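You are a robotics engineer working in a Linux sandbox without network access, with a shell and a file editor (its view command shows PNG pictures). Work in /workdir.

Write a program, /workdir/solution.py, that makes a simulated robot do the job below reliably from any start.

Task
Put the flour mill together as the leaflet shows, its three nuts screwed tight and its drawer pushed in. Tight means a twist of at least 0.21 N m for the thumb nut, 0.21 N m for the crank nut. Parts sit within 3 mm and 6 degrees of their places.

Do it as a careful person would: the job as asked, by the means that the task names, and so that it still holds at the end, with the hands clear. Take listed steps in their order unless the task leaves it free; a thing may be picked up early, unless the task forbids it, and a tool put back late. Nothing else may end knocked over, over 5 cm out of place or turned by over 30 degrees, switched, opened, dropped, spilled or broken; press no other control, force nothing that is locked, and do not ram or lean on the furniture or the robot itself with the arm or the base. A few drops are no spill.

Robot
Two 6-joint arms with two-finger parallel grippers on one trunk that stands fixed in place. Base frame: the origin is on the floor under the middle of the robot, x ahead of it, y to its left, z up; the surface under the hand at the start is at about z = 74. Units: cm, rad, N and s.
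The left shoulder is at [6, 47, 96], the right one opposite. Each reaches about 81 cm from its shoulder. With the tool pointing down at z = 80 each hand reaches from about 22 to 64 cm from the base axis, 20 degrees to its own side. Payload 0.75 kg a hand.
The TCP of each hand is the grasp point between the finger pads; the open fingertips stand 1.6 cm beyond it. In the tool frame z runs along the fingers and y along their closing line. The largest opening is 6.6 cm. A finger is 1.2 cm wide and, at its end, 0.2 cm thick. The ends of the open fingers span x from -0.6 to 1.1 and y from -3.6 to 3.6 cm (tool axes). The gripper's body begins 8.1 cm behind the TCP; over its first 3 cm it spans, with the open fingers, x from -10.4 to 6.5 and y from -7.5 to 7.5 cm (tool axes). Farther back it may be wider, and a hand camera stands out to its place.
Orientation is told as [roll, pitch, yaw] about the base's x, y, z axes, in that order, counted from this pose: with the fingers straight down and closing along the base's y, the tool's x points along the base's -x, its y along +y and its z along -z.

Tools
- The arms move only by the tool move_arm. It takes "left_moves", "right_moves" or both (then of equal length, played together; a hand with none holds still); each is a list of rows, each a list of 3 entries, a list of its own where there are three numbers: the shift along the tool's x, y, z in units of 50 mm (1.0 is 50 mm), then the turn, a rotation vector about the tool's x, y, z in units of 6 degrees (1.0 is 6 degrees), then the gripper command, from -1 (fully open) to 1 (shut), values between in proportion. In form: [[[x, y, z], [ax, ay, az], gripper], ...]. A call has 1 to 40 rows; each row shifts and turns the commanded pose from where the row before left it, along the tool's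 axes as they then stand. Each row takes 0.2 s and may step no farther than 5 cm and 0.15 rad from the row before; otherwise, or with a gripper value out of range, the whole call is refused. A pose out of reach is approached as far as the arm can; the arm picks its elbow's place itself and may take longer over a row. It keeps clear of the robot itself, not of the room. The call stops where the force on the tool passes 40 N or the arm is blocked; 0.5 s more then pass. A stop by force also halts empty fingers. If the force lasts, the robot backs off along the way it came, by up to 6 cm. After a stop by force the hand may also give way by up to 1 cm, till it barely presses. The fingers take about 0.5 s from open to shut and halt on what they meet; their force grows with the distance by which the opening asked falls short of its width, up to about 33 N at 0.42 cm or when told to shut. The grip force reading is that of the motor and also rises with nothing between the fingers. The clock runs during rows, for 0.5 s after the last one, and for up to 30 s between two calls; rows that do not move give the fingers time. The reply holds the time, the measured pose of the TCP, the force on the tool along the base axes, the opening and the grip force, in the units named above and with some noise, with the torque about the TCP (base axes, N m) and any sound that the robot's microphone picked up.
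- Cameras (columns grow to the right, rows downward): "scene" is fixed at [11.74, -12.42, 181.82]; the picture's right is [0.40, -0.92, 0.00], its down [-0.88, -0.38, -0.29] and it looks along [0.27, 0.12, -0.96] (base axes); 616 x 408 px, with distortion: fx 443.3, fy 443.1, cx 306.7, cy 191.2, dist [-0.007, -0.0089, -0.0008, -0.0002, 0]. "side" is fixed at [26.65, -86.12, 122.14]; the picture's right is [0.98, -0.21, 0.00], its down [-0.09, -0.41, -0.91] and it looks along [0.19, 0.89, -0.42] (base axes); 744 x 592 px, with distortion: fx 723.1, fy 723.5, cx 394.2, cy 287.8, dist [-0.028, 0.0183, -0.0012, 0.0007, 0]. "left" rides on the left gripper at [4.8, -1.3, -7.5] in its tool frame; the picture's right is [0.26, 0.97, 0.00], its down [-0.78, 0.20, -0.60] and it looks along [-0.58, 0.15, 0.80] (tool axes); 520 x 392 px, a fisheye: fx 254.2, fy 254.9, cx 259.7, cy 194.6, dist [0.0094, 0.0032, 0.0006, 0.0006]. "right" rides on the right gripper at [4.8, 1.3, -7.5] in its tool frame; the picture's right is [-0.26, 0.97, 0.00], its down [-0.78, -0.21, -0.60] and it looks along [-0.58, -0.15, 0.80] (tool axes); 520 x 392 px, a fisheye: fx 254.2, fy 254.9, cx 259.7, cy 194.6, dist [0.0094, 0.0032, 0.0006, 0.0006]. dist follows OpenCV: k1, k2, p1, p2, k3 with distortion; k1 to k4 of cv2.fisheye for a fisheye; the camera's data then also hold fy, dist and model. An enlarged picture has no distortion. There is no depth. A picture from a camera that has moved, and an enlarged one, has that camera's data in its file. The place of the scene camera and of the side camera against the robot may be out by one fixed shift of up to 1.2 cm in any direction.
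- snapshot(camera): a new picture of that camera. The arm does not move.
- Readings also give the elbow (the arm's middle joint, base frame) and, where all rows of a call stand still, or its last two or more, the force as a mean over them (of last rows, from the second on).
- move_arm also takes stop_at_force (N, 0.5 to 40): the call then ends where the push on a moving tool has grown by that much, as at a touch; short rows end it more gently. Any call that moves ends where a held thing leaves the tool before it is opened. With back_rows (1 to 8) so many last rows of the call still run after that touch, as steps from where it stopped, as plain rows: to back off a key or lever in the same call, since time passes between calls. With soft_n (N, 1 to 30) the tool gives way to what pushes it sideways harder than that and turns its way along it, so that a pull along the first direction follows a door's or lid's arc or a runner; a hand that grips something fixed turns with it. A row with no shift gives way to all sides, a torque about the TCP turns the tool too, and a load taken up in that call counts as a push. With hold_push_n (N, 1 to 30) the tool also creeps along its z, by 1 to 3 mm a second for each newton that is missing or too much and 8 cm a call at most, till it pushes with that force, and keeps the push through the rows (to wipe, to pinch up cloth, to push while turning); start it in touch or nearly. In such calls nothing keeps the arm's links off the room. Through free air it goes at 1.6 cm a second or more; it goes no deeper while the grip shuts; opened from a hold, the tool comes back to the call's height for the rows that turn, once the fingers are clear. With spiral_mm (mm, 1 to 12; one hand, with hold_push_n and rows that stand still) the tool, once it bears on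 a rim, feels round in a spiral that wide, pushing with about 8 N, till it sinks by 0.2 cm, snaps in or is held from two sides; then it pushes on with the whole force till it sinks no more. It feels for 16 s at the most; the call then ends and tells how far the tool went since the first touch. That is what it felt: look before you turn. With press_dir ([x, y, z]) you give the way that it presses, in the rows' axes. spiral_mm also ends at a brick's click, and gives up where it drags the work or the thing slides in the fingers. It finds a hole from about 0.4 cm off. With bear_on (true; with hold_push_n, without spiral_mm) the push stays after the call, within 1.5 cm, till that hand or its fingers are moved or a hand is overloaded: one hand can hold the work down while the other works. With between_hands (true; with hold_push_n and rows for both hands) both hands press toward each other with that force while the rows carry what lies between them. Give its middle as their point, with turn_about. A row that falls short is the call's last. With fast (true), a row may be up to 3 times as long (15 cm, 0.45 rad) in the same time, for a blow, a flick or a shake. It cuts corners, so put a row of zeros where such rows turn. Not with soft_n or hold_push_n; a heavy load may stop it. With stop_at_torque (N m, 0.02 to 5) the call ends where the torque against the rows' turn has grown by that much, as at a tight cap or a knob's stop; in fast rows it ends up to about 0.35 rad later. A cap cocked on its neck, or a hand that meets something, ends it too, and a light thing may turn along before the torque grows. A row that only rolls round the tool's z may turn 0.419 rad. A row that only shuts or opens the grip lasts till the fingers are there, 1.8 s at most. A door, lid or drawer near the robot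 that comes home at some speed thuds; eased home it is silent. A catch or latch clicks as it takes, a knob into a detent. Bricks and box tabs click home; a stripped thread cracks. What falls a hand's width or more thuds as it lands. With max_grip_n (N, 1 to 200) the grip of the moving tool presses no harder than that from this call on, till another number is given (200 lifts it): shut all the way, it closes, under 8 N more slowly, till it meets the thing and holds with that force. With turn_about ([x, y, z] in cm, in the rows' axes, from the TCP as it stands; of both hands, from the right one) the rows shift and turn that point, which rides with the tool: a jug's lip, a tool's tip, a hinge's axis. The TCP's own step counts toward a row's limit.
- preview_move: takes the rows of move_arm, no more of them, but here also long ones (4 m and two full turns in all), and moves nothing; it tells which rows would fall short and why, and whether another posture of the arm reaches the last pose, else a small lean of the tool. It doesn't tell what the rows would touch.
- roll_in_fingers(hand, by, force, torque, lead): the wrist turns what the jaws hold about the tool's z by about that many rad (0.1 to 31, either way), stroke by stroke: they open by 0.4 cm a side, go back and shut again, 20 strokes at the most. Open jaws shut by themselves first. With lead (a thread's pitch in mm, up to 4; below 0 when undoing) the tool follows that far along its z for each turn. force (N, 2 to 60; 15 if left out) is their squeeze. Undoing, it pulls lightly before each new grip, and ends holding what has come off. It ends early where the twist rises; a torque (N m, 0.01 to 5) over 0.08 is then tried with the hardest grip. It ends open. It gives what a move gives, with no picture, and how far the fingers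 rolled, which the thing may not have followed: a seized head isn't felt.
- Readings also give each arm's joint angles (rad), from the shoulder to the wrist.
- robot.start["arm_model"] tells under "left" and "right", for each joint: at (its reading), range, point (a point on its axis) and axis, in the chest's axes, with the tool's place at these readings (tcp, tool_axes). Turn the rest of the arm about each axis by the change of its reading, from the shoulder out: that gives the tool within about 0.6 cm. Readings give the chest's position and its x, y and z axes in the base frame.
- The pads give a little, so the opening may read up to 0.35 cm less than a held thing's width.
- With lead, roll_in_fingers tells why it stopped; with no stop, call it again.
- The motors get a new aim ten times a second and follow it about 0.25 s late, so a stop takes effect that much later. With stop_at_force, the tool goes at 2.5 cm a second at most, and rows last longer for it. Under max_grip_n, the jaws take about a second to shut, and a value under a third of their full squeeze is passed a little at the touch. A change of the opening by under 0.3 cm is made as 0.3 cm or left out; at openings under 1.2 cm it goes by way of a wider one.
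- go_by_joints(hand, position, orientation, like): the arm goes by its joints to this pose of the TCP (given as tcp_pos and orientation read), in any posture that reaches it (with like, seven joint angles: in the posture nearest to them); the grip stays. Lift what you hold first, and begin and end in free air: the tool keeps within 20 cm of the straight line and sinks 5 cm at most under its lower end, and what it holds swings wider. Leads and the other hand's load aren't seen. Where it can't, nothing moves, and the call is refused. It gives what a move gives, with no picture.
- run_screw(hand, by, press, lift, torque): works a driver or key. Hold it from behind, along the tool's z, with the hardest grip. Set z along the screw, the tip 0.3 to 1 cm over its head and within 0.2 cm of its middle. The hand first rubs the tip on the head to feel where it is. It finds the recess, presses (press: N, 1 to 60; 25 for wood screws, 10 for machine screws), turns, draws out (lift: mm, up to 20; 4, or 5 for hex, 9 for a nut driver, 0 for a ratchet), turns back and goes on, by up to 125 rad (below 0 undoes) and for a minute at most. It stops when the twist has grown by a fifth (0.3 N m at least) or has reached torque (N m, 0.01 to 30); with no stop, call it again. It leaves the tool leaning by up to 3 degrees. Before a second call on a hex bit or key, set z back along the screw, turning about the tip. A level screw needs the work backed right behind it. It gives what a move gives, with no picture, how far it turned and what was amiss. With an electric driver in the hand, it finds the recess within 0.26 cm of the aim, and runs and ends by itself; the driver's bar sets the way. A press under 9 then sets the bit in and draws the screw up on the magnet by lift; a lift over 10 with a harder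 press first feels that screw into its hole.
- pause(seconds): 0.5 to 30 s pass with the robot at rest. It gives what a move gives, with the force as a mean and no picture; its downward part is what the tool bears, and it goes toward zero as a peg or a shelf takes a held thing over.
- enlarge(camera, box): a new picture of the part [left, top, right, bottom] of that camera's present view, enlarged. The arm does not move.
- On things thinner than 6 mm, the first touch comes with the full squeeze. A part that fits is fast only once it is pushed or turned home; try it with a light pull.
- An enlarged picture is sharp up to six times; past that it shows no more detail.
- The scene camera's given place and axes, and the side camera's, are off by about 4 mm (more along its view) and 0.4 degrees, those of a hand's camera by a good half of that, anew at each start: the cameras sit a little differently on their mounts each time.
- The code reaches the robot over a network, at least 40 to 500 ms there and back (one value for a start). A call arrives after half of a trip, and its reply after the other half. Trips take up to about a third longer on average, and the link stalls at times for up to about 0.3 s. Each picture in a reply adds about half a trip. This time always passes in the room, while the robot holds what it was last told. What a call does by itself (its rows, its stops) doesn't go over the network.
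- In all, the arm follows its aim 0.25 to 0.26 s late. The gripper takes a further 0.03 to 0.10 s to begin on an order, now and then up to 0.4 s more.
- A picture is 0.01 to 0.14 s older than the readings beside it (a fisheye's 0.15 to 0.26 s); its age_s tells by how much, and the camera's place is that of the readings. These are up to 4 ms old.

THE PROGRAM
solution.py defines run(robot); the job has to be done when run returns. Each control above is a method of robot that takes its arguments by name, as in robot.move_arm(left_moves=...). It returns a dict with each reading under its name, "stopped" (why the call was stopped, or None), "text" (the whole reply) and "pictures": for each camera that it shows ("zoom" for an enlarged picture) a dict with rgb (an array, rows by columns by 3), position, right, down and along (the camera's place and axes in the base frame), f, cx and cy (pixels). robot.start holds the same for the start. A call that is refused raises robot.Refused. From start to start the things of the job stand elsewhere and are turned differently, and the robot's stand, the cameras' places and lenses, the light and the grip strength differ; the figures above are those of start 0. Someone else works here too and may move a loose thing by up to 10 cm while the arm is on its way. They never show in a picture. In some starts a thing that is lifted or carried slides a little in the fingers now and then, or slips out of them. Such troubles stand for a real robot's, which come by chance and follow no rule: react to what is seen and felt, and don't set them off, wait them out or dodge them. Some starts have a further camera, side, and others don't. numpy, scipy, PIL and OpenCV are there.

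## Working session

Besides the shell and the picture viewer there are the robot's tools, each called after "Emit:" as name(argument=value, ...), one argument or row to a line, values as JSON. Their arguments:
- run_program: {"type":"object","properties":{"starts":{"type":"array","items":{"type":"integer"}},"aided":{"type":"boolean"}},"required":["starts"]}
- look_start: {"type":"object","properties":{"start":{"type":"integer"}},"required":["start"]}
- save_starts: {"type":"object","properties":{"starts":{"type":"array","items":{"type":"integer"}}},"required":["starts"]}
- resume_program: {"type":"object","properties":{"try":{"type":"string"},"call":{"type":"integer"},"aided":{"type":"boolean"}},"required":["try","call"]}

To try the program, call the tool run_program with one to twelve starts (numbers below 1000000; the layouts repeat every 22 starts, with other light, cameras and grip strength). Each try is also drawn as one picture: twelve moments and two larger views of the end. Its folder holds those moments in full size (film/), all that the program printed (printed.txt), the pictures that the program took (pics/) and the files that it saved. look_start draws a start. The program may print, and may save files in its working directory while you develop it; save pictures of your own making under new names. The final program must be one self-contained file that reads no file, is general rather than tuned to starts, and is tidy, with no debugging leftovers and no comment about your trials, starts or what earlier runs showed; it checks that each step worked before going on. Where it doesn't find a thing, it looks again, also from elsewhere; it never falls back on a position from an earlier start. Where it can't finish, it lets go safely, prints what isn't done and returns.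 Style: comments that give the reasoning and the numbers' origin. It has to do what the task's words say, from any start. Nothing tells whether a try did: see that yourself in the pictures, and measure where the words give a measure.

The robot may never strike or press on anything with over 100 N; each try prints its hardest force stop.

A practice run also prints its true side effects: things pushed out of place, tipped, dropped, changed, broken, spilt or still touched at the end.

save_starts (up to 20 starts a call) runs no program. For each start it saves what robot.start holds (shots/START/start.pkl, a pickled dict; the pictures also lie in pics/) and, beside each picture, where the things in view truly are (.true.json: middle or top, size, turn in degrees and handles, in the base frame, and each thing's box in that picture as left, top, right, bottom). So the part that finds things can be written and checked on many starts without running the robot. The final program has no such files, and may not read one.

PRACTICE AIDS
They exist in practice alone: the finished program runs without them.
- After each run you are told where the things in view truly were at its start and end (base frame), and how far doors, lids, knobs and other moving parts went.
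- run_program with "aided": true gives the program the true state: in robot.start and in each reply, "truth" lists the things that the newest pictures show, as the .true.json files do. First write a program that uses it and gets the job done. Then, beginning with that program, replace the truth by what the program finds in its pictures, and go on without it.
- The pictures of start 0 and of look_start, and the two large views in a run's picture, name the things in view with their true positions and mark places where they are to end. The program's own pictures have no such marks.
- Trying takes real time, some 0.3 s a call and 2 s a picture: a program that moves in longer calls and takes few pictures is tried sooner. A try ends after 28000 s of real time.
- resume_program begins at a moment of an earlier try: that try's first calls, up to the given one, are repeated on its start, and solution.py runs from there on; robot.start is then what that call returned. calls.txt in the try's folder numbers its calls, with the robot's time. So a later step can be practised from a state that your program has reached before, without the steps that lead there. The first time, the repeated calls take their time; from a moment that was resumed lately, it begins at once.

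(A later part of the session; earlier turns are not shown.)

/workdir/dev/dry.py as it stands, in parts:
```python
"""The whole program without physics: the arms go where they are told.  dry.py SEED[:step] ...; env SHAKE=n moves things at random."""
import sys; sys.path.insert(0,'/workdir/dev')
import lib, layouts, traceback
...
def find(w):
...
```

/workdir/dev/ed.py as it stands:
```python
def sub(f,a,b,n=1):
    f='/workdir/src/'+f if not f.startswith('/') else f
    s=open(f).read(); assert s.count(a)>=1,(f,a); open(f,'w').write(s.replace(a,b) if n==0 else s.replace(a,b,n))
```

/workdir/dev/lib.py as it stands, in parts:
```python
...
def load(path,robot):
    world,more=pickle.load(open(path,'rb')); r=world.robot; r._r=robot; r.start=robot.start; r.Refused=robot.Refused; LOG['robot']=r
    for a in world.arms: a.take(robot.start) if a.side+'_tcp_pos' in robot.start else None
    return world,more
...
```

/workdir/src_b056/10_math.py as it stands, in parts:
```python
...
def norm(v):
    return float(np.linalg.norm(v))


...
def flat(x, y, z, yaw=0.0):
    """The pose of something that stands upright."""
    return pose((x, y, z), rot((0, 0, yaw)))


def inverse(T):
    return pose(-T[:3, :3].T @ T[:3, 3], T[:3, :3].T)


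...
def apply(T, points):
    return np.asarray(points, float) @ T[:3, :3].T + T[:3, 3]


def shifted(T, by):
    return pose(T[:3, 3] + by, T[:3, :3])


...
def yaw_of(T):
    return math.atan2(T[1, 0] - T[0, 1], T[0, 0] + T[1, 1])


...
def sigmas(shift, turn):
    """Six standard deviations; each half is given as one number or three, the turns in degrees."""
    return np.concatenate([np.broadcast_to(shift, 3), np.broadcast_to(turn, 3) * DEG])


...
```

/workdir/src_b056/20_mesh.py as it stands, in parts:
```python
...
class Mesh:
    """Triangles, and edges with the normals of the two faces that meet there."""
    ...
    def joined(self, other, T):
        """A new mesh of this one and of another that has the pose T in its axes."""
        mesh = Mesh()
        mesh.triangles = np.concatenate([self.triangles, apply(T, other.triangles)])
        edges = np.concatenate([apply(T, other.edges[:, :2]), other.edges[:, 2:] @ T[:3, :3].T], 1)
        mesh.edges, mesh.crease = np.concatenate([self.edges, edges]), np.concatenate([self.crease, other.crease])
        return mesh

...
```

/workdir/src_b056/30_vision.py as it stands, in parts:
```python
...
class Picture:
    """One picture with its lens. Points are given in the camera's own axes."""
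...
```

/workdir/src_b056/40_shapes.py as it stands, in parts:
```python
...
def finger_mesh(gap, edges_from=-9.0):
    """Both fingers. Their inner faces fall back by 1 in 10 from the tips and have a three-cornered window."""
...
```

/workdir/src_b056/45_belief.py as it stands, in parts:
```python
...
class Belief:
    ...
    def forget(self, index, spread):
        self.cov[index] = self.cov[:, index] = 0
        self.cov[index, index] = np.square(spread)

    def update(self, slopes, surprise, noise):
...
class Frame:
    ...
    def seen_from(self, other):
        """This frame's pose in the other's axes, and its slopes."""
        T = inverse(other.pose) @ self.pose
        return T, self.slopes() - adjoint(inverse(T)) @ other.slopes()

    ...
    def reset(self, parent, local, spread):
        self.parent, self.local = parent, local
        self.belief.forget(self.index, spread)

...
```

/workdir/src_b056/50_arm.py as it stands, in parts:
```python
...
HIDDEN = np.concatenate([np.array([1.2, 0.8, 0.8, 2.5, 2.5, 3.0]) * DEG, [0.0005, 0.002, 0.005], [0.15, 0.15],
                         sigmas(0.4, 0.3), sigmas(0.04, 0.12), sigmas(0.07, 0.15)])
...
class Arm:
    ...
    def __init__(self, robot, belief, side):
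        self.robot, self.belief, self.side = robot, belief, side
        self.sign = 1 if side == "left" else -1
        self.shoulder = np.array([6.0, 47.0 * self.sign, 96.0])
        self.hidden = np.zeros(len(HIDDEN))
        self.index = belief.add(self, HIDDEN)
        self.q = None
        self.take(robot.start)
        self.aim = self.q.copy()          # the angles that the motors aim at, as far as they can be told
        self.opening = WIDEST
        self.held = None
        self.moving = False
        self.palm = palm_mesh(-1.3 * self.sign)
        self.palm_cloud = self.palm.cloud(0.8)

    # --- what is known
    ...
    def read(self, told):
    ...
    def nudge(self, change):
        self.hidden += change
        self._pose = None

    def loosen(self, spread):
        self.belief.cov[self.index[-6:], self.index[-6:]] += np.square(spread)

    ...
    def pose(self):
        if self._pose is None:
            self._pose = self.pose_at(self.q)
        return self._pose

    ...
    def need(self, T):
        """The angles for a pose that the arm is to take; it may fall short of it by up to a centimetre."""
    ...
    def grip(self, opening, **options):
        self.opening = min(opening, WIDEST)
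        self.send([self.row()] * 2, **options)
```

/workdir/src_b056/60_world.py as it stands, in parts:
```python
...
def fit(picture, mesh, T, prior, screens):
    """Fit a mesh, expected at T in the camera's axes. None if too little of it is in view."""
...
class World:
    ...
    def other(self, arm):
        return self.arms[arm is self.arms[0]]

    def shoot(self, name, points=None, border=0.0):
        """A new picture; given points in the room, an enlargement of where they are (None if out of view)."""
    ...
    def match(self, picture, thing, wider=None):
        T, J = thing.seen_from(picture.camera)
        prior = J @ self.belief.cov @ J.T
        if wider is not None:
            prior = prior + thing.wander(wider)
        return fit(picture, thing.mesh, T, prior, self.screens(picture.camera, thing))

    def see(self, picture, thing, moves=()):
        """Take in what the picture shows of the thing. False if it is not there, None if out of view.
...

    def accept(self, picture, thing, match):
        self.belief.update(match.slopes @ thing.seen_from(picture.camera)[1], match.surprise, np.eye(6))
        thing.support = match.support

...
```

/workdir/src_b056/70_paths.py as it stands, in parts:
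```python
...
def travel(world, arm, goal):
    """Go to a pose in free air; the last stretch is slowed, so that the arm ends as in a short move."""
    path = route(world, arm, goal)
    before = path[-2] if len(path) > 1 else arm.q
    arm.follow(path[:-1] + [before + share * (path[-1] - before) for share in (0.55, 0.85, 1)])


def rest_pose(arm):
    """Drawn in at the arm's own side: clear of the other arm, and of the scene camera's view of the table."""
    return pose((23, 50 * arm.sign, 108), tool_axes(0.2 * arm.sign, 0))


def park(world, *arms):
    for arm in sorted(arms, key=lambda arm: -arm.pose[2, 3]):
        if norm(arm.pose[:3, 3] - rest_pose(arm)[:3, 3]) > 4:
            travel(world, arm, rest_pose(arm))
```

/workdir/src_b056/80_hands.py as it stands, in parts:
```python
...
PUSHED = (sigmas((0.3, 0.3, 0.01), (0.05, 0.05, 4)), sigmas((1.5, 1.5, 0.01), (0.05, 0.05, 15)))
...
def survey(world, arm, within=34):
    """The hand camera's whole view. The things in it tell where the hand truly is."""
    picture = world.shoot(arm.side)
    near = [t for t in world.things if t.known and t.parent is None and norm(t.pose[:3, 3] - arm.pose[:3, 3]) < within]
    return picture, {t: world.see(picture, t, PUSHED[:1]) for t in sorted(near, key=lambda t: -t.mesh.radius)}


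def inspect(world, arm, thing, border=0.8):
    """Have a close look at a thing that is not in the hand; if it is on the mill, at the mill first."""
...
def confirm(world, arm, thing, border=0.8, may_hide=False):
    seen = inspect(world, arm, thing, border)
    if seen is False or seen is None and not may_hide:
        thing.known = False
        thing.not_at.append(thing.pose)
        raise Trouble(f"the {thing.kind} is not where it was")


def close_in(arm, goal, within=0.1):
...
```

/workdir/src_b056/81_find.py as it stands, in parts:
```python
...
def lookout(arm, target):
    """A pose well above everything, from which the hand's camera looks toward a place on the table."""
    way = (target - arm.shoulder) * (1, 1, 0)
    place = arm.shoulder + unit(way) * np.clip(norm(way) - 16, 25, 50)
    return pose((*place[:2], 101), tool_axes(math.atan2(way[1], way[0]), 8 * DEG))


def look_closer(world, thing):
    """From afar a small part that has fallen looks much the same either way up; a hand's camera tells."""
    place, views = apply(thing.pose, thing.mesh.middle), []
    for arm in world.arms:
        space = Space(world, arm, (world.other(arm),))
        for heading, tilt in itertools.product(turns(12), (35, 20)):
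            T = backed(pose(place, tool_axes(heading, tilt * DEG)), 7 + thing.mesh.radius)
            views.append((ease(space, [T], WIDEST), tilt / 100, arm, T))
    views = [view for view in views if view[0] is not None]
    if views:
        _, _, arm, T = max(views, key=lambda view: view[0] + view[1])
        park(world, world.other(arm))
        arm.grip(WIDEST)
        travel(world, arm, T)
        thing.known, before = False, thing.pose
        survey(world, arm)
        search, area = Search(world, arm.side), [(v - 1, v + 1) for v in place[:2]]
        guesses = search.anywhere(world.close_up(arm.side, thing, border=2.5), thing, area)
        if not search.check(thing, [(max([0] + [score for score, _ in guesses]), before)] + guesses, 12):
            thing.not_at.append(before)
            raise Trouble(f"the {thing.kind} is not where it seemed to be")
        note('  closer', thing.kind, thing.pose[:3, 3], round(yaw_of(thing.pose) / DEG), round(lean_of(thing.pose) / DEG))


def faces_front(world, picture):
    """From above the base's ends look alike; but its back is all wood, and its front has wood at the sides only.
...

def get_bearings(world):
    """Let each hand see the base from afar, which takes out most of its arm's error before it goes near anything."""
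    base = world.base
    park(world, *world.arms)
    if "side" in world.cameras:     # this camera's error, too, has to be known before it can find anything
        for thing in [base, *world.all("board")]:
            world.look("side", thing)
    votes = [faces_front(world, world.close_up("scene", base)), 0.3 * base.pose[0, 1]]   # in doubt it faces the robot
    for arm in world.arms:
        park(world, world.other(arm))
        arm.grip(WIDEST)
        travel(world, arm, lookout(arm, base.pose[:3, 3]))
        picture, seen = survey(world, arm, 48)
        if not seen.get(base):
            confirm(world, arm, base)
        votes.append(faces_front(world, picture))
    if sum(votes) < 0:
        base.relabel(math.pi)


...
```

```bash
cd /workdir && sed -n '/^FINGER\b/,/^def palm_mesh/p;/^def thumb_nut_mesh/,/^def crank_nut/p' src/40_shapes.py; grep -n 'PAD\b\|CORNER\|TIP\b' src/40_shapes.py | head; grep -h -A6 'take thumb nut' runs/05[036]*/log.txt | grep 'thumb nut' | awk '/take/{k=0; printf "\n%s %s %s ", $4,$5,$6} /fit/{l=$0; k++; if(k==4) {sub(/.*sup/,"",l); printf "%s", l}}' | head -70
```

```text
def thumb_nut_mesh():
    return Mesh().lathe([(0.33, 0), (0.77, 0), (0.77, 0.5), (1.4, 0.5), (1.4, 1.42), (1.32, 1.5),
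                         (0.41, 1.5), (0.33, 1.42), (0.33, 0)])


def crank_nut_mesh():
FINGER = [(-8.1, -1.86, 1.98, 2.58), (-6.0, -1.82, 1.95, 2.56), (-5.75, -2.35, 2.42, 2.56),
          (-5.3, -2.58, 2.69, 2.65), (-4.8, -2.42, 2.76, 2.56), (-4.0, -2.13, 2.01, 2.42),
          (-3.0, -1.77, 1.75, 2.19), (-2.0, -1.415, 1.554, 1.748), (1.554, -0.133, 0.847, 0.185)]
TIP, PAD_X, WIDEST = 1.554, 0.33, 6.6
PAD = (PAD_X, 0, TIP)
CORNER = (0.847, 0, TIP)           # the corner of the fingertips that is lowest when the hand is tilted


@functools.lru_cache(40)
def finger_mesh(gap, edges_from=-9.0):
    """Both fingers. Their inner faces fall back by 1 in 10 from the tips and have a three-cornered window."""
    mesh = Mesh()
    for side in (1, -1):
        def face(z):
            return side * (gap / 2 - 0.01 + 0.1 * (TIP - max(z, -6.0)))
        rings = []
        for z, a, b, back in FINGER:
            low, high = sorted((face(z), side * (gap / 2 + back)))
            rings.append(at_height(np.array([(b, high), (a, high), (a, low), (b, low)]), z))
        mesh.loft([0 * rings[0] + rings[0].mean(0)] + rings + [0 * rings[-1] + rings[-1].mean(0)], creases=False)
        mesh.lines([(0.236, face(-0.19), -0.19)] * 2, [(-0.408, face(-2), -2), (0.579, face(-2), -2)], (0, -side, 0))
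    keep = mesh.edges[:, :2, 2].min(1) > edges_from
    mesh.edges, mesh.crease = mesh.edges[keep], mesh.crease[keep]
    return mesh


@functools.lru_cache(40)
def finger_cloud(gap):
    return finger_mesh(gap).cloud(0.45)


def block(xs, ys, zs):
    return [(x, y, z) for x in xs for y in ys for z in zs]


# The robot's stand has a shelf under the shoulders: its front edge and its top, measured in the cameras' pictures.
SHELF_X, SHELF_Z = 18.3, 83.4
SHELF = Mesh().hull(block((0, SHELF_X), (-60, 60), (SHELF_Z - 3, SHELF_Z)))


def palm_mesh(camera_y):
117:TIP, PAD_X, WIDEST = 1.554, 0.33, 6.6
118:PAD = (PAD_X, 0, TIP)
119:CORNER = (0.847, 0, TIP)           # the corner of the fingertips that is lowest when the hand is tilted
128:            return side * (gap / 2 - 0.01 + 0.1 * (TIP - max(z, -6.0)))

left (0, 35) 
left (0, 35)  0.78 odd 0.6 n  377 d [-0.3 -0.2 -0.6 -0.1 -0.2  0.1] 0.05s
right (0, 35) 
left (0, 35) 
right (0, 35) 
left (0, 35) 
left (0, 35)  0.77 odd 0.5 n  389 d [ 0.4 -0.2 -0.3 -0.1 -0.3 -0.2] 0.06s
right (0, 35) 
right (0, 35)  0.78 odd 4.4 n  410 d [ 0.2 -1.5  1.  -0.  -0.  -0.1] 0.06s
right (0, 35)  0.77 odd 1.3 n  413 d [-0.1 -0.1  0.3 -0.  -0.1  0.1] 0.07s
right (0, 35)  0.77 odd 0.6 n  398 d [-0.1 -0.5  0.4  0.5 -0.4  0.4] 0.05s
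right (0, 35) 
left (0, 35)  0.81 odd 1.4 n  398 d [-0.3 -0.2  0.1 -0.  -0.1 -0.3] 0.07s
right (0, 35) 
left (0, 35) 
left (0, 35)  0.79 odd 0.8 n  365 d [ 0.3 -0.6 -0.7 -0.2 -0.3  0.4] 0.05s
right (0, 35) 
right (0, 35) 
left (0, 35)  0.79 odd 0.8 n  399 d [-0.2 -0.1  0.   0.  -0.  -0.1] 0.06s
right (0, 35)  0.80 odd 1.0 n  401 d [ 0.5 -0.8 -0.1 -1.2 -0.4 -0.5] 0.05s
left (0, 35) 
right (0, 35) 
left (0, 35) 
right (0, 35) 
left (0, 35) 
right (0, 35)  0.78 odd 1.7 n  394 d [ 1.8 -0.4  0.9 -0.6  0.  -0.2] 0.05s
left (0, 35)  0.78 odd 0.5 n  392 d [-0.4  0.2  0.4 -0.2 -0.3 -0.3] 0.05s
right (0, 35) 
left (0,35 toll  0.71 odd 4.4 n  307 d [-0.1  0.5  0.3 -0.  -0.1 -0.6] 0.05s
left (0,25 toll 
right (0,42 toll 
left (0,35 toll 
right (0,35 toll 
left (0,35 toll  0.78 odd 0.5 n  395 d [-0.1 -0.1  0.5  0.  -0.5 -0.4] 0.04s
right (0,35 toll 
left (0,35 toll 
right (0,35 toll  0.79 odd 0.6 n  377 d [-0.4 -0.3 -0.4  0.4 -0.4  0.4] 0.05s
left (0,35 toll 
left (0,35 toll 
left (0,35 toll 
right (0,35 toll 
right (0,35 toll  0.78 odd 0.9 n  413 d [ 0.2 -0.1  0.1 -0.  -0.1 -0.1] 0.06s
left (0,35 toll 
right (0,35 toll 
left (0,35 toll 
left (0,35 toll 
left (0,35 toll 
left (0,35 toll 
right (0,35 toll 
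left (0,35 toll 
right (0,35 toll  0.75 odd 1.6 n  417 d [-0.7 -1.4  0.3 -2.  -0.2 -0.2] 0.05s
right (0,35 toll  0.79 odd 1.0 n  395 d [ 0.2 -0.2  1.1  0.2 -0.1  0.1] 0.04s
right (0,35 toll  0.78 odd 1.1 n  393 d [ 0.7 -0.4  1.   0.8 -0.2  0.3] 0.04s
right (0,35 toll  0.79 odd 0.9 n  398 d [ 0.4 -0.4  0.9  0.1 -0.1  0.1] 0.05s
left (0,35 toll 
left (0,35 toll 
right (0,35 toll  0.81 odd 0.8 n  394 d [-0.1 -0.7  0.6  0.1 -0.1  0.1] 0.06s
left (0,35 toll 
right (0,35 toll  0.74 odd 2.3 n  394 d [ 2.2 -1.5  1.1 -0.3 -0.2 -0.3] 0.06s
left (0,35 toll  0.74 odd 1.1 n  367 d [-1.4  0.1  0.1 -0.1  0.  -0.3] 0.07s
right (0,25 toll 
left (0,35 toll  0.78 odd 1.2 n  395 d [-0.1 -0.3 -0.2  0.1 -0.1 -0.1] 0.05s
right (0,35 toll 
right (0,35 toll 
right (0,35 toll 
left (0,35 toll 
right (0,35 toll  0.77 odd 0.5 n  404 d [-0.2  0.1 -0.6  0.2 -0.2 -0.2] 0.05s
left (0,35 toll  0.71 odd 0.9 n  389 d [ 0.3  1.   0.1  0.  -0.4 -0. ] 0.05s
right (0,35 toll  0.71 odd 1.5 n  420 d [-0.5  0.1 -0.2  0.  -0.1 -0.3] 0.07s
```

```bash
cd /workdir && cat > /tmp/creep.py <<'E'
import re,glob,sys
import numpy as np
kinds=sys.argv[1:]
for kind in kinds:
  print('=====',kind)
  for f in sorted(glob.glob('runs/05[036]_*/log.txt')):
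    L=open(f).read().split('\n')
    for i,l in enumerate(L):
        if l.startswith('  take '+kind+' ') and not (kind=='crank' and 'crank nut' in l):
            fits={}; end=''
            for m in L[i+1:i+80]:
                if m.startswith('  gate') or m.startswith('!!') or m.startswith('  take') or 'sink' in m: end=m[:8] if not m.startswith('!!') else m[m.find('row'):][:7]+' '+m[-60:-20]; break
                g=re.match(r'\s+fit (\d+) '+kind+r'\s+(\w\w) f\s*(\d+) sup (\S+) odd (\S+) n\s+\d+ d \[(.*)\]',m)
                if g: fits[int(g[1])]=np.array(g[6].split(),float)
            ks=sorted(fits)
            if len(ks)>=5 and end.startswith('  gate'):
                a,b=fits[ks[-2]],fits[ks[-1]]
                if np.linalg.norm(b[:3])>1.2 or np.abs(b[3:5]).max()>2.5 or np.linalg.norm(a[:3])>2.6: print(f[5:17],l[7:40],'lift',a,'travel',b)
            elif 'row' in end: print(f[5:17],l[7:40],end, [m.strip() for m in L[i+1:i+40] if 'truth: ' in m][:2])
E
python3 /tmp/creep.py 'thumb nut' 'crank nut' housing bushing spacer hopper burr bridge crank drawer spindle | cut -c1-220; grep -h 'truth: thumb' runs/050_start82/log.txt | head
```

```text
===== thumb nut
050_start78/ thumb nut right (0, 35) -0.23 0 1 lift [ 0.3  0.2  0.3  0.4 -0.9 -0.4] travel [ 1.3 -0.  -1.9 -0.6 -6.9  0.4]
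050_start80/ thumb nut left (0, 35) -0.36 225  row 5 (  commanded pose is now the measured one  ['truth: mill parts board [51.2, 27.2, 76.0] yaw -79.0 tilt 0']
050_start80/ thumb nut right (0, 35) -0.44 315 row 5 (  commanded pose is now the measured one  ['truth: thumb nut [33.6, -9.9, 74.7] yaw -112.0 tilt 0']
053_start89/ thumb nut left (0,35 toll 0.0) -0 lift [-1.2 -0.4  0.4  1.6 -1.7 -0.1] travel [ 0.5 -0.2 -1.7 -0.8 -3.7 -0.4]
053_start90/ thumb nut right (0,35 toll 0.0) - lift [ 3.3  1.6  0.1  0.  -0.  -1. ] travel [-0.  -0.  -0.1 -0.   0.   0.4]
056_start110 thumb nut right (0,35 toll 0.0) - lift [ 2.2 -1.5  1.1 -0.3 -0.2 -0.3] travel [ 0.1 -0.1 -0.1 -0.1 -0.  -0.2]
056_start124 thumb nut right (0,35 toll 0.0) - row 20  commanded pose is now the measured one c ['truth: thumb nut [31.6, 1.4, 0.8] yaw -16.0 tilt 180']
===== crank nut
053_start93/ crank nut right (22,35 toll 0.0)  lift [-0.1  1.4  2.5  0.2  0.1 -0.1] travel [ 0.   0.  -0.2  0.1  0.  -0.1]
===== housing
050_start82/ housing right (270, 42) -1.97 180 row 22   commanded pose is now the measured one  ['truth: burr housing [36.9, -20.2, 77.0] yaw -36.0 tilt 17', 'truth: thumb nut [44.1, -29.1, 1.0] yaw 61.0 tilt 16']
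053_start103 housing left (-90,48 toll 0.3) -2 row 5 (  commanded pose is now the measured one  ['truth: burr housing [40.9, -10.3, 76.8] yaw 70.0 tilt 5', 'truth: thumb nut [40.9, -3.2, 74.7] yaw -148.0 tilt 0']
053_start98/ housing right (-90,42 toll 0.0) - lift [-0.1  0.6  1.5  0.5 -0.3  0.3] travel [-0.7 -2.2 -2.5 -4.3  1.3  2.6]
056_start111 housing left (90,42 toll 0.0) -1. row 7 (  commanded pose is now the measured one  ['truth: burr housing [37.9, 5.3, 76.9] yaw 108.0 tilt 14']
056_start125 housing right (30,42 toll 0.0) -0 row 5 (  commanded pose is now the measured one  ['truth: burr housing [41.3, -18.5, 76.3] yaw 96.0 tilt 0']
056_start129 housing right (-90,48 toll 0.3) - row 5 (  commanded pose is now the measured one  ['truth: burr housing [39.4, -17.9, 76.3] yaw -113.0 tilt 0']
056_start129 housing right (90,48 toll 0.3) -3 lift [ 0.1 -1.1  0.6  0.5 -0.1  0.2] travel [ 0.1  2.7 -3.8  2.3 -0.  -1.3]
===== bushing
050_start78/ bushing left (0, 35) -0.81 0 90 lift [-0.6  0.3 -0.2 -0.   0.1 -0.2] travel [ 0.  -0.  -1.3 -0.1 -0.5 -0.1]
053_start104 bushing right (0,35 toll 0.0) -0. lift [ 0.8  2.6  1.2  0.3 -0.3  0.1] travel [-0.2 -0.  -0.   0.1  0.  -0.2]
053_start107 bushing left (0,35 toll 0.0) -0.9 lift [1.  2.4 0.2 0.2 0.1 0. ] travel [-0.1 -0.  -0.1  0.   0.   0.1]
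===== spacer
050_start70/ spacer left (0, 42) -0.84 180 75 lift [-0.4  0.3  0.3  0.  -0.8  0.1] travel [ 1.2  0.9 -4.1  0.7  1.9  0.1]
050_start76/ spacer left (0, 50) -2.63 0 285 lift [ 6.7  0.9 -0.6  0.2  0.3  1. ] travel [ 0.  -0.  -0.1  0.  -0.1 -0.2]
050_start77/ spacer left (0, 42) -1.15 150 60 lift [ 0.9 -0.1  0.1 -0.2 -1.2  0.4] travel [-4.9 -4.2  2.7 -3.9  6.4  0.3]
050_start87/ spacer right (0, 42) -0.83 105 21 lift [-0.3  0.2  0.6 -1.   0.5  0.1] travel [ 4.8  0.3 -0.3  0.2 -3.7  0.1]
053_start92/ spacer left (0,42 toll 0.0) -0.74 lift [-3.5 -0.6  6.   0.1 -3.2  0.4] travel [ 0.   0.1 -0.1  0.   0.1 -1.3]
056_start118 spacer left (0,50 toll 0.3) -1.78 lift [ 2.   0.5 -1.6  0.6 -0.8  1.3] travel [ 0.  -0.  -0.1 -0.  -0.  -0.2]
056_start124 spacer right (0,42 toll 0.0) -0.8 lift [ 0.9 -0.1  0.1  0.3 -0.1  0.4] travel [-1.   0.1  0.8  0.   0.7  0.1]
056_start129 spacer right (0,50 toll 0.3) -2.9 lift [-0.2  1.4  0.5  1.3 -1.  -0.6] travel [ 0.3 -1.2 -0.3 -0.9 -0.2 -0.2]
===== hopper
050_start68/ hopper right (-90, 0) -0.19 240 7 lift [ 0.2 -0.5  2.6 -0.3 -2.9 -0.1] travel [ 0.   0.1  0.  -0.   0.  -0.1]
050_start77/ hopper right (-90, 0) -0.29 300 9 lift [-0.2  0.3  1.1 -0.8 -2.3  0.1] travel [ 0.1 -1.7  0.8 -2.  -0.5 -0.2]
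050_start87/ hopper right (-90, 0) -0.18 285 7 lift [ 2.4  0.1  1.2 -2.7 -3.8 -0.1] travel [ 0.1  0.1 -0.1 -0.1  0.1  0. ]
053_start104 hopper right (0,36 toll 0.0) -0.5 lift [ 1.7  2.2  2.8  2.4 -5.3  0.3] travel [-0.2  0.1 -0.3  0.   0.3  0. ]
053_start89/ hopper right (0,36 toll 0.0) -0.4 lift [-0.8  0.1  1.7 -0.3 -3.6 -0.1] travel [-2.6  0.5  4.9  1.5 -0.5 -0.1]
056_start116 hopper right (0,36 toll 0.0) -0.4 lift [ 1.9  1.2  1.8 -0.4 -2.3  0.1] travel [ 0.3 -0.   0.2  0.  -0.3 -0.1]
056_start128 hopper right (0,36 toll 0.0) -0.3 lift [ 0.6  1.9  1.9 -1.1 -2.5 -0.1] travel [ 0.1  0.   0.1 -0.  -0.1 -0.1]
===== burr
050_start82/ burr right (45, 35) -1.11 270 90 row 5 (  commanded pose is now the measured one  ['truth: cone burr [38.5, 2.1, 75.6] yaw 151.0 tilt 0']
050_start87/ burr right (45, 35) -1.37 90 0 lift [-0.1  0.8 -0.3  0.3 -0.  -0.2] travel [ 0.2  0.  -2.3 -0.  -0.2 -1.6]
===== bridge
050_start68/ bridge left (0, 47) -2.62 0 0 row 5 (  commanded pose is now the measured one  ['truth: bridge bar [45.3, 24.4, 77.2] yaw -94.0 tilt 0']
050_start68/ bridge left (0, 47) -2.58 0 0 row 6 (  commanded pose is now the measured one  []
050_start71/ bridge right (0, 35) -0.58 0 180 lift [ 1.9 -0.7  0.1  0.2  0.1 -0.2] travel [ 1.6  0.  -1.6 -0.3 -0.5  0.3]
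053_start98/ bridge left (0,35 toll 0.0) -1.28 row 5 (  commanded pose is now the measured one  []
053_start98/ bridge right (0,35 toll 0.0) -0.7 lift [ 1.7 -3.4  0.8  0.  -0.5 -0.1] travel [-0.1 -0.  -0.  -0.2  0.  -0. ]
053_start99/ bridge left (0,42 toll 0.3) -2.24 lift [-0.4  0.4  0.  -0.1 -0.1 -0.1] travel [ 0.9  0.1 -1.2  0.1 -0.2  0.1]
056_start116 bridge right (0,35 toll 0.0) -0.5 lift [ 0.6 -1.3  0.2  0.2 -0.   0.1] travel [-0.2  0.1 -2.5  0.2 -0.4  0.3]
056_start124 bridge left (0,35 toll 0.0) -1.27 lift [-0.4 -1.  -0.3 -0.2  0.   0. ] travel [ 2.5 -0.1 -3.7 -0.8 -1.2 -0.1]
056_start125 bridge left (0,47 toll 0.6) -2.79 lift [-0.8 -0.  -0.7  0.1  0.  -0. ] travel [ 0.2  0.  -4.1 -1.1 -0.4  0.5]
===== crank
053_start99/ crank right (0,30 toll 0.0) -0.44 row 6 ( ommanded pose is now the measured one ca ['truth: crank [38.2, -20.2, 76.9] yaw 134.0 tilt 0']
056_start125 crank right (180,22 toll 0.3) -1. row 5 ( ommanded pose is now the measured one ca ['truth: crank [60.2, -33.7, 76.9] yaw -92.0 tilt 0']
056_start128 crank right (180,22 toll 0.3) -1. lift [-2.3  1.5  1.5  0.5  0.1 -0.2] travel [-0.  -0.   0.  -0.4  0.1 -0.1]
===== drawer
050_start71/ drawer right (90, 35) -3.17 0 0 lift [-1.1  1.8  0.1 -0.   0.2  0.3] travel [-0.1 -1.9 -4.4 -3.4  0.1  0.3]
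050_start80/ drawer right (90, 42) -2.91 0 0 lift [ 0.3  2.8  0.7 -0.  -0.3  0.1] travel [-0.2 -0.   0.4  0.1  0.1  0.1]
050_start86/ drawer right (90, 35) -1.85 0 0 lift [ 0.2  0.6  0.7  0.1 -0.3 -0.3] travel [-0.2 -1.3 -1.5 -2.1  0.2  0.4]
053_start104 drawer right (90,30 toll 0.1) -2. lift [ 1.1  2.3  1.3 -0.1 -0.1 -0. ] travel [-0.   0.1 -0.1  0.4 -0.2 -0.1]
053_start105 drawer right (90,30 toll 0.1) -2. lift [1.9 2.7 0.1 0.3 0.2 0.2] travel [-0.1 -0.   0.   0.2  0.1 -0. ]
053_start93/ drawer right (90,35 toll 0.0) -3. lift [-1.8  2.2  0.7  0.1  0.4  0.1] travel [-0.1 -0.1  0.2 -0.2  0.2  0.1]
053_start99/ drawer right (90,35 toll 0.0) -1. lift [ 0.6 -0.   1.1  0.1  0.1 -0.1] travel [-0.3 -1.1 -2.9 -1.9  0.3  0.2]
056_start129 drawer right (90,30 toll 0.1) -2. lift [ 0.4 -2.6 -5.2 -3.   0.1  0.1] travel [-0.  -0.1  0.   0.   0.  -0. ]
===== spindle
050_start82/ spindle left (105, 42) -1.1 270 0 lift [-0.  -0.1  0.  -0.3 -0.2 -1.1] travel [ 0.4  0.  -2.3  0.  -0.2  0.6]
053_start107 spindle left (30,42 toll 0.0) -0. lift [ 0.3 -0.4  0.4 -0.1 -0.  -1.4] travel [ 0.1  0.2 -2.4  0.   0.1 -1. ]
056_start111 spindle left (45,42 toll 0.0) -0. lift [ 0.6  0.6 -0.4 -0.7  0.7  0.1] travel [-0.1 -0.5 -2.1 -0.2  0.  -3.7]
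056_start123 spindle left (45,42 toll 0.0) -0. lift [-0.7  0.2  0.   0.2  0.5 -1.1] travel [-0.3 -0.3 -1.2 -0.2  0.2 -0.6]
      truth: thumb nut [32.5, -16.1, 74.7] yaw -81.0 tilt 0
      truth: thumb nut [33.9, 18.2, 74.7] yaw -127.0 tilt 0
      truth: thumb nut [44.1, -29.1, 1.0] yaw 61.0 tilt 16
      truth: thumb nut [44.2, -29.3, 0.7] yaw 61.0 tilt 0
```

```bash
cd /workdir && export OMP_NUM_THREADS=1 && sed -n '100,193p' src/30_vision.py && cat > /tmp/e1.py <<'E'
import sys; sys.path.insert(0,'/workdir/dev')
from ed import sub
sub('80_hands.py','''    """The hand camera's whole view. The things in it tell where the hand truly is."""
    picture = world.shoot(arm.side)
    near = [t for t in world.things if t.known and t.parent is None and norm(t.pose[:3, 3] - arm.pose[:3, 3]) < within]
    return picture, {t: world.see(picture, t, PUSHED[:1]) for t in sorted(near, key=lambda t: -t.mesh.radius)}
''','''    """The hand camera's whole view. The things in it tell where the hand truly is; the leaflet's print would mislead."""
    picture = world.shoot(arm.side)
    near = [t for t in sorted(world.things, key=lambda t: -t.mesh.radius)
            if t.known and t.parent is None and t.kind != "leaflet" and norm(t.pose[:3, 3] - arm.pose[:3, 3]) < within]
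    if near and not arm.oriented:
        world.see_together(picture, near)
    return picture, {t: world.see(picture, t, PUSHED[:1]) for t in near}
''')
sub('80_hands.py','''    seen = inspect(world, arm, thing, border)
    if seen is False or seen is None and not may_hide:
        thing.known = False
''','''    seen = inspect(world, arm, thing, border)
    if seen:
        arm.misses = 0
    elif seen is False or not may_hide:
        arm.misses += 1
        thing.known = False
''')
sub('60_world.py','''    def accept(self, picture, thing, match):
''','''    def see_together(self, picture, things):
        """While the arm's error is little known, one thing alone may be matched to the wrong edges; all at once are not."""
        first, mesh = things[0], Mesh()
        for thing in things:
            mesh = mesh.joined(thing.mesh, inverse(first.pose) @ thing.pose)
        T, J = first.seen_from(picture.camera)
        arm = picture.camera.arm
        fingers = apply(inverse(picture.camera.local), finger_mesh(round(arm.gap, 2)).triangles)
        match = fit(picture, mesh, T, J @ self.belief.cov @ J.T, fingers)
        if match and match.support > 0.25:     # it counts for less, for each of the things has an error of its own
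            self.belief.update(match.slopes @ J, match.surprise, 16 * np.eye(6))

    def accept(self, picture, thing, match):
''')
sub('50_arm.py','''        self.moving = False
        self.palm =''','''        self.moving = False
        self.oriented = False             # whether its camera has shown the bulk of its hidden error
        self.misses = 0                   # close looks in a row that did not find their thing
        self.palm =''')
sub('50_arm.py','''    def loosen(self, spread):
''','''    def forget(self):
        self.nudge(-self.hidden)
        self.belief.forget(self.index, HIDDEN)
        self.oriented, self.misses = False, 0

    def loosen(self, spread):
''')
sub('81_find.py','''def get_bearings(world):
    """Let each hand see the base from afar, which takes out most of its arm's error before it goes near anything."""
    base = world.base
''','''def orient(world, arm):
    """Let a hand see the base from afar, which takes out most of its arm's error before it goes near anything."""
    park(world, *world.arms)
    arm.forget()
    if not arm.held:
        arm.grip(WIDEST)
    travel(world, arm, lookout(arm, world.base.pose[:3, 3]))
    picture, seen = survey(world, arm, 48)
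    if not seen.get(world.base):
        confirm(world, arm, world.base)
    arm.oriented = True
    return picture


def get_bearings(world):
    """Learn the errors of the arms and of the side camera, and which way the base faces."""
    base = world.base
''')
sub('81_find.py','''    for arm in world.arms:
        park(world, world.other(arm))
        arm.grip(WIDEST)
        travel(world, arm, lookout(arm, base.pose[:3, 3]))
        picture, seen = survey(world, arm, 48)
        if not seen.get(base):
            confirm(world, arm, base)
        votes.append(faces_front(world, picture))
    if sum(votes) < 0:''','''    votes += [faces_front(world, orient(world, arm)) for arm in world.arms]
    if sum(votes) < 0:''')
E
python3 /tmp/e1.py && cat > /tmp/t9.py <<'E'
import sys; sys.path.insert(0,'/workdir/dev')
import lib
from lib import *
import json,glob,copy
from PIL import Image
def data(p):
    j=json.load(open(p)); j['rgb']=np.array(Image.open(p[:-5]+'.png').convert('RGB')); return j
rng=np.random.default_rng(0)
def trial(blob,side,path,mode,noise):
    w,_=pickle.loads(blob); arm=[a for a in w.arms if a.side==side][0]; cam=w.cameras[side]
    for a in w.arms: a.oriented=True; a.gap=6.6
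    o=w.other(arm); o.q=o.need(rest_pose(o)); o._pose=None
    pic=Picture(data(path)); pic.camera=cam; arm.read(pic.told@inverse(cam.told)); arm.forget(); arm.nudge(noise*HIDDEN)
    for t in w.things: t.loosen(sigmas((0.1,0.1,0),(0,0,0.5)))
    w.shoot=lambda n:pic
    if mode=='old':
        near=[t for t in w.things if t.known and t.parent is None and norm(t.pose[:3,3]-arm.pose[:3,3])<48]
        seen={t:w.see(pic,t,PUSHED[:1]) for t in sorted(near,key=lambda t:-t.mesh.radius)}
    else:
        arm.oriented=mode=='noleaf'; seen=survey(w,arm,48)[1]
    return seen.get(w.base), sum(v is True for v in seen.values()), sum(v is False for v in seen.values()), arm.pose[:3,3]
tot=collections.Counter()
for d in sorted(glob.glob('runs/05[36]_*'))[int(sys.argv[1])::2]:
    log=open(d+'/log.txt').read()
    if 'base move' in log and '122' not in d: continue
    blob=open(sorted(glob.glob(d+'/state/*'))[0],'rb').read()
    for side in ('left','right'):
        ps=sorted(glob.glob(d+f'/pics/0[0-9][0-9]_{side}.json'))[1:]
        ps=[p for p in ps if json.load(open(p))['position'][0]>27 and 100<json.load(open(p))['position'][2]<112][:1]
        for p in ps:
            out=[]
            for k in range(3):
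                noise=rng.normal(size=len(HIDDEN))*(0,0.7,1.0)[k]
                for mode in ('old','noleaf','new'):
                    r=trial(blob,side,p,mode,noise); ok=bool(r[0]) and r[1]>2*r[2]; tot[mode,ok]+=1
                    out.append('%s%d/%d'%('' if ok else '!!',r[1],r[2]))
                out.append('|')
            print(d[5:],side,*out,flush=True)
print(sorted(tot.items()))
E
(timeout 400 python3 /tmp/t9.py 0 > /tmp/o0.txt 2>&1 &  timeout 400 python3 /tmp/t9.py 1 > /tmp/o1.txt 2>&1; wait); cat /tmp/o0.txt /tmp/o1.txt
```

```text
def hidden(points, triangles, slack=0.12):
    """Which points lie behind one of the triangles; all in the camera's axes."""
    normal = np.cross(triangles[:, 1] - triangles[:, 0], triangles[:, 2] - triangles[:, 0])
    level = (normal * triangles[:, 0]).sum(1)
    facing = (level < 0) & (triangles[:, :, 2].max(1) > 0.5)
    triangles, normal, level = triangles[facing], normal[facing], level[facing]
    result = np.zeros(len(points), bool)
    if not len(points) or not len(triangles):
        return result
    spots = (points[:, :2] / points[:, 2:]).astype(np.float32)
    corners = (triangles[:, :, :2] / np.maximum(triangles[:, :, 2:], 1e-3)).astype(np.float32)
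    low, high = corners.min(1), corners.max(1)
    near = np.flatnonzero((high >= spots.min(0)).all(1) & (low <= spots.max(0)).all(1))
    x, y = spots[:, :1], spots[:, 1:]
    i, j = np.nonzero((x >= low[near, 0]) & (x <= high[near, 0]) & (y >= low[near, 1]) & (y <= high[near, 1]))
    j = near[j]
    sides = np.cross(triangles, np.roll(triangles, -1, 1))
    inside = (np.einsum("nk,nsk->ns", points[i], sides[j]) < 0).all(1)
    i, j = i[inside], j[inside]
    share = level[j] / np.minimum((normal[j] * points[i]).sum(1), -1e-12)
    result[i[(1 - share) * np.linalg.norm(points[i], axis=1) > slack]] = True
    return result


def outline(picture, mesh, T, screens=None, spacing=6.0, most=700, margin=3):
    """Points on the mesh's visible edges, with the edges' directions, in the mesh's own axes.

    T is the mesh's pose in the camera's axes, `screens` are other things' triangles there.
    """
    a, b, n0, n1 = np.moveaxis(mesh.edges, 1, 0)
    sight = unit(inverse(T)[:3, 3] - (a + b) / 2)
    f0, f1 = (n0 * sight).sum(1), (n1 * sight).sum(1)
    shown = (f0 * f1 < 0) | (mesh.crease & (np.minimum(f0, f1) > 0.03))
    a, b = a[shown], b[shown]
    ends = apply(T, np.stack([a, b]))
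    length = np.linalg.norm(unit(ends[0]) - unit(ends[1]), axis=1) * picture.f
    total = np.cumsum(length)
    if not len(total) or total[-1] < spacing:
        return np.zeros((0, 3)), np.zeros((0, 3))
    marks = np.arange(spacing / 2, total[-1], spacing)
    k = np.searchsorted(total, marks)
    points = b[k] + ((total[k] - marks) / length[k])[:, None] * (a[k] - b[k])
    seen = apply(T, points)
    keep = np.flatnonzero((seen[:, 2] > 1.0) & picture.holds(picture.project(seen), margin))
    if len(keep) > 2 * most:
        keep = keep[np.linspace(0, len(keep) - 1, 2 * most).astype(int)]
    own = apply(T, mesh.triangles)
    keep = keep[~hidden(seen[keep], own if screens is None else np.concatenate([own, screens]))]
    return points[keep], unit(b[k] - a[k])[keep]


def in_picture(picture, T, points, directions):
    """The points' pixels, and their edges' normals there."""
    pixels = picture.project(apply(T, points))
    along = unit(picture.project(apply(T, points + 0.01 * directions)) - pixels)
    return pixels, np.c_[-along[:, 1], along[:, 0]]


def slide(layers, pixels, reach, shrink):
    """The mean of each point's layer under it, for each shift of up to `reach` pixels in steps of `shrink`."""
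    height, width = layers[0].shape
    n = int(reach / shrink) + 1
    sums = np.zeros((2 * n + 1, 2 * n + 1), np.float32)
    for (x, y), layer in zip(np.round((pixels + 0.5) / shrink - 0.5).astype(int).tolist(), layers):
        x0, x1, y0, y1 = max(x - n, 0), min(x + n + 1, width), max(y - n, 0), min(y + n + 1, height)
        if x0 < x1 and y0 < y1:
            sums[y0 - y + n:y1 - y + n, x0 - x + n:x1 - x + n] += layer[y0:y1, x0:x1]
    return sums / len(pixels), np.arange(-n, n + 1) * float(shrink)


def slide_scores(picture, pixels, normals, reach, shrink):
    """How well the edges match the picture's for each shift."""
    fields = picture.fields(shrink)
    kinds = np.round(np.arctan2(normals[:, 1], normals[:, 0]) * 8 / math.pi).astype(int) % 8
    return slide([fields[kind] for kind in kinds], pixels, reach, shrink)


def pixel_slopes(picture, T, points, normals):
    """How far each point moves along its normal in the picture for a twist of the mesh."""
    seen = apply(T, points)
    pixels = picture.project(seen)
    slope = np.stack([((picture.project(seen + 1e-3 * T[:3, k]) - pixels) * normals).sum(1)
                      for k in range(3)], 1) / 1e-3
    return np.c_[slope, np.cross(points, slope)]


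def snap(offsets, clearness, moved, sigma):
    """For each point the likely offset of its edge in the picture, and how sure that match is."""
    weights = clearness * np.exp(-0.5 * ((offsets - moved[:, None]) / sigma) ** 2)
    total = weights.sum(1)
    return (weights * offsets).sum(1) / np.maximum(total, 1e-9), total / (total + 0.15)

053_start90 left 12/0 12/0 12/0 | 12/0 12/0 12/0 | 12/0 12/0 12/0 |
053_start90 right 8/0 7/0 7/0 | 8/0 7/0 7/0 | 7/0 6/0 6/0 |
056_start110 left 10/0 10/0 10/0 | 9/1 9/1 10/0 | 11/0 10/0 10/0 |
056_start110 right 7/0 6/0 6/0 | 8/0 7/0 7/0 | 8/0 6/0 6/0 |
056_start113 left 15/0 14/0 14/0 | 15/0 14/0 14/0 | 15/0 14/0 14/0 |
056_start113 right 6/0 6/0 6/0 | 6/0 6/0 6/0 | 7/0 6/0 6/0 |
056_start118 left 11/1 11/1 11/1 | 11/1 11/1 11/1 | 11/1 11/1 11/1 |
056_start118 right 8/0 7/0 7/0 | 8/0 7/0 7/0 | 8/0 7/0 7/0 |
056_start122 left 13/1 13/1 13/1 | 13/1 13/1 13/1 | 13/1 13/1 13/1 |
056_start122 right 6/1 5/1 5/1 | 6/1 5/1 5/1 | 6/1 5/1 5/1 |
056_start124 left 13/1 12/1 12/1 | 13/1 12/1 12/1 | 12/1 12/1 12/1 |
056_start124 right 6/1 6/0 6/0 | 7/0 6/0 6/0 | 7/0 5/1 6/0 |
056_start128 left 12/0 12/0 12/0 | 12/0 12/0 12/0 | 12/0 12/0 12/0 |
056_start128 right 9/0 8/0 8/0 | 9/0 8/0 8/0 | 9/0 8/0 8/0 |
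[(('new', True), 42), (('noleaf', True), 42), (('old', True), 42)]
053_start103 left 12/0 12/0 12/0 | 12/0 12/0 12/0 | 12/0 12/0 12/0 |
053_start103 right 10/0 9/0 9/0 | 10/0 9/0 9/0 | 9/0 8/0 8/0 |
053_start105 left 12/0 12/0 12/0 | 12/0 12/0 12/0 | 12/0 12/0 12/0 |
053_start105 right 5/1 5/0 5/0 | 6/0 4/1 5/0 | !!3/2 3/1 4/0 |
053_start89 left 10/1 10/1 10/1 | 10/1 10/1 10/1 | 10/1 10/1 10/1 |
053_start89 right 7/0 6/0 6/0 | 7/0 6/0 6/0 | 7/0 6/0 6/0 |
053_start95 left 14/0 14/0 14/0 | 14/0 14/0 14/0 | 14/0 14/0 14/0 |
053_start95 right 8/0 7/0 7/0 | 8/0 7/0 7/0 | 8/0 7/0 7/0 |
056_start111 left 9/2 9/2 8/3 | 10/1 10/1 9/2 | 7/2 7/2 8/2 |
056_start111 right 7/0 6/0 6/0 | 7/0 6/0 6/0 | 7/0 6/0 6/0 |
056_start116 left 11/0 11/0 11/0 | 11/0 11/0 11/0 | 11/0 11/0 11/0 |
056_start116 right 10/0 9/0 9/0 | 10/0 8/1 9/0 | 10/0 8/1 9/0 |
056_start119 left 7/1 7/1 9/1 | 7/1 7/1 8/1 | 7/1 7/1 6/1 |
056_start119 right 5/0 4/0 4/0 | 5/0 4/0 4/0 | 5/0 4/0 4/0 |
056_start123 left 11/0 11/0 11/0 | 11/0 11/0 11/0 | 11/0 11/0 11/0 |
056_start123 right 6/0 5/0 5/0 | 6/0 5/0 6/0 | 6/0 5/0 5/0 |
056_start125 left 12/0 12/0 12/0 | 12/0 12/0 12/0 | 12/0 12/0 12/0 |
056_start125 right 8/0 8/0 8/0 | 9/0 8/0 8/0 | 6/1 8/0 8/0 |
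[(('new', True), 54), (('noleaf', True), 54), (('old', False), 1), (('old', True), 53)]
```

```bash
cd /workdir && export OMP_NUM_THREADS=1 && cat > /tmp/t10.py <<'E'
import sys; sys.argv=['',"99"]
exec(open('/tmp/t9.py').read().split('tot=')[0])
d='runs/056_start122'
blob=open(sorted(glob.glob(d+'/state/*'))[0],'rb').read()
w,_=pickle.loads(blob)
TR={'base':[(56.1,3.0,-90)],'drawer':[(50.7,-40.5,30)],'housing':[(42.9,-22.4,-69)],'hopper':[(56.2,-23.6,79)],'crank':[(41.8,-1.3,179)],'thumb nut':[(41.4,14.3,0),(39.7,3.8,0)],'leaflet':[(74.5,-16.0,-92)]}
for t in w.things: print(t.kind,apply(t.pose,t.mesh.middle),round(yaw_of(t.pose)/DEG))
p=[p for p in sorted(glob.glob(d+'/pics/0[0-9][0-9]_right.json'))[1:] if json.load(open(p))['position'][0]>27][0]; print(p)
tot=collections.Counter()
for k in range(14):
    w,_=pickle.loads(blob); common=rng.normal(size=3)*(0.5,0.5,0)
    for t in w.things:
        if t.kind in TR:
            x,y,a=min(TR[t.kind],key=lambda v:math.dist(v[:2],apply(t.pose,t.mesh.middle)[:2]))
            T=flat(x,y,74,a*DEG); T=T@pose((0,-1.4,0)) if t.kind=='leaflet' else T@pose((-4.89,0,0)) if t.kind=='crank' else T
            t.reset(None,shifted(T,common+rng.normal(size=3)*(0.15,0.15,0)),sigmas((0.5,0.5,0.02),(0.1,0.1,1)))
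    b=pickle.dumps((w,0)); out=[]
    noise=rng.normal(size=len(HIDDEN))*(k%3)*0.5
    for mode in ('old','noleaf','new'):
        r=trial(b,'right',p,mode,noise); ok=bool(r[0]) and r[1]>2*r[2]; tot[mode,ok]+=1; out.append('%s%d/%d %s'%('' if ok else '!!',r[1],r[2],r[3]))
    print(*out)
print(sorted(tot.items()))
E
python3 /tmp/t10.py
```

```text
base [57.19  2.73 83.47] -90
board [54.41 33.91 74.99] 82
leaflet [ 73.61 -16.22  87.68] -92
housing [ 43.91 -22.65  76.33] 111
drawer [ 51.64 -40.86  76.07] 30
crank [43.24 -3.78 76.9 ] 153
hopper [ 57.21 -23.94  76.67] -1
bridge [47.34 37.82 77.27] -98
burr [53.22 29.36 77.6 ] -98
crank nut [46.11 25.85 77.31] -98
spindle [60.31 25.79 82.2 ] -99
spacer [62.23 35.61 80.35] -97
spacer [63.1  41.61 80.33] -98
bushing [55.67 42.75 76.93] -98
bushing [54.8  36.78 76.91] -98
thumb nut [42.52 14.17 74.75] 0
thumb nut [40.72  3.58 74.75] 0
runs/056_start122/pics/063_right.json
7/0 [ 41.25 -13.53 101.41] 6/0 [ 42.18 -12.87 100.6 ] 6/0 [ 42.18 -12.89 100.58]
7/0 [ 41.24 -12.94 102.92] 6/0 [ 42.4  -12.59 100.63] 6/0 [ 42.47 -12.6  100.6 ]
7/0 [ 42.42 -12.56 100.59] 6/0 [ 42.13 -12.65 100.57] 6/0 [ 42.12 -12.66 100.58]
7/0 [ 41.93 -13.13 101.17] 6/0 [ 42.88 -12.49 100.58] 6/0 [ 42.9  -12.5  100.57]
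7/0 [ 41.97 -12.39 100.62] 6/0 [ 41.87 -12.3  100.61] 6/0 [ 41.95 -12.33 100.56]
7/0 [ 42.53 -13.03 100.59] 6/0 [ 42.35 -13.06 100.57] 6/0 [ 42.42 -13.06 100.48]
7/0 [ 41.22 -13.17 101.97] 6/0 [ 42.38 -13.27 100.6 ] 6/0 [ 42.45 -13.3  100.56]
7/0 [ 42.22 -13.09 100.63] 6/0 [ 42.11 -12.98 100.6 ] 6/0 [ 42.1  -13.01 100.59]
7/0 [ 42.6  -12.79 100.59] 6/0 [ 42.3  -12.79 100.56] 6/0 [ 42.26 -12.78 100.59]
7/0 [ 41.75 -13.27 101.23] 6/0 [ 42.71 -12.6  100.59] 6/0 [ 42.73 -12.62 100.56]
7/0 [ 41.8  -13.08 100.61] 6/0 [ 41.76 -13.04 100.59] 6/0 [ 41.78 -13.05 100.57]
7/0 [ 41.54 -13.08 100.65] 6/0 [ 41.37 -12.92 100.51] 6/0 [ 41.3  -13.11 100.6 ]
7/0 [ 42.47 -13.41 100.63] 6/0 [ 42.39 -13.33 100.61] 6/0 [ 42.36 -13.34 100.62]
7/0 [ 43.22 -13.26 100.58] 6/0 [ 42.94 -13.33 100.55] 6/0 [ 42.97 -13.4  100.53]
[(('new', True), 14), (('noleaf', True), 14), (('old', True), 14)]
```

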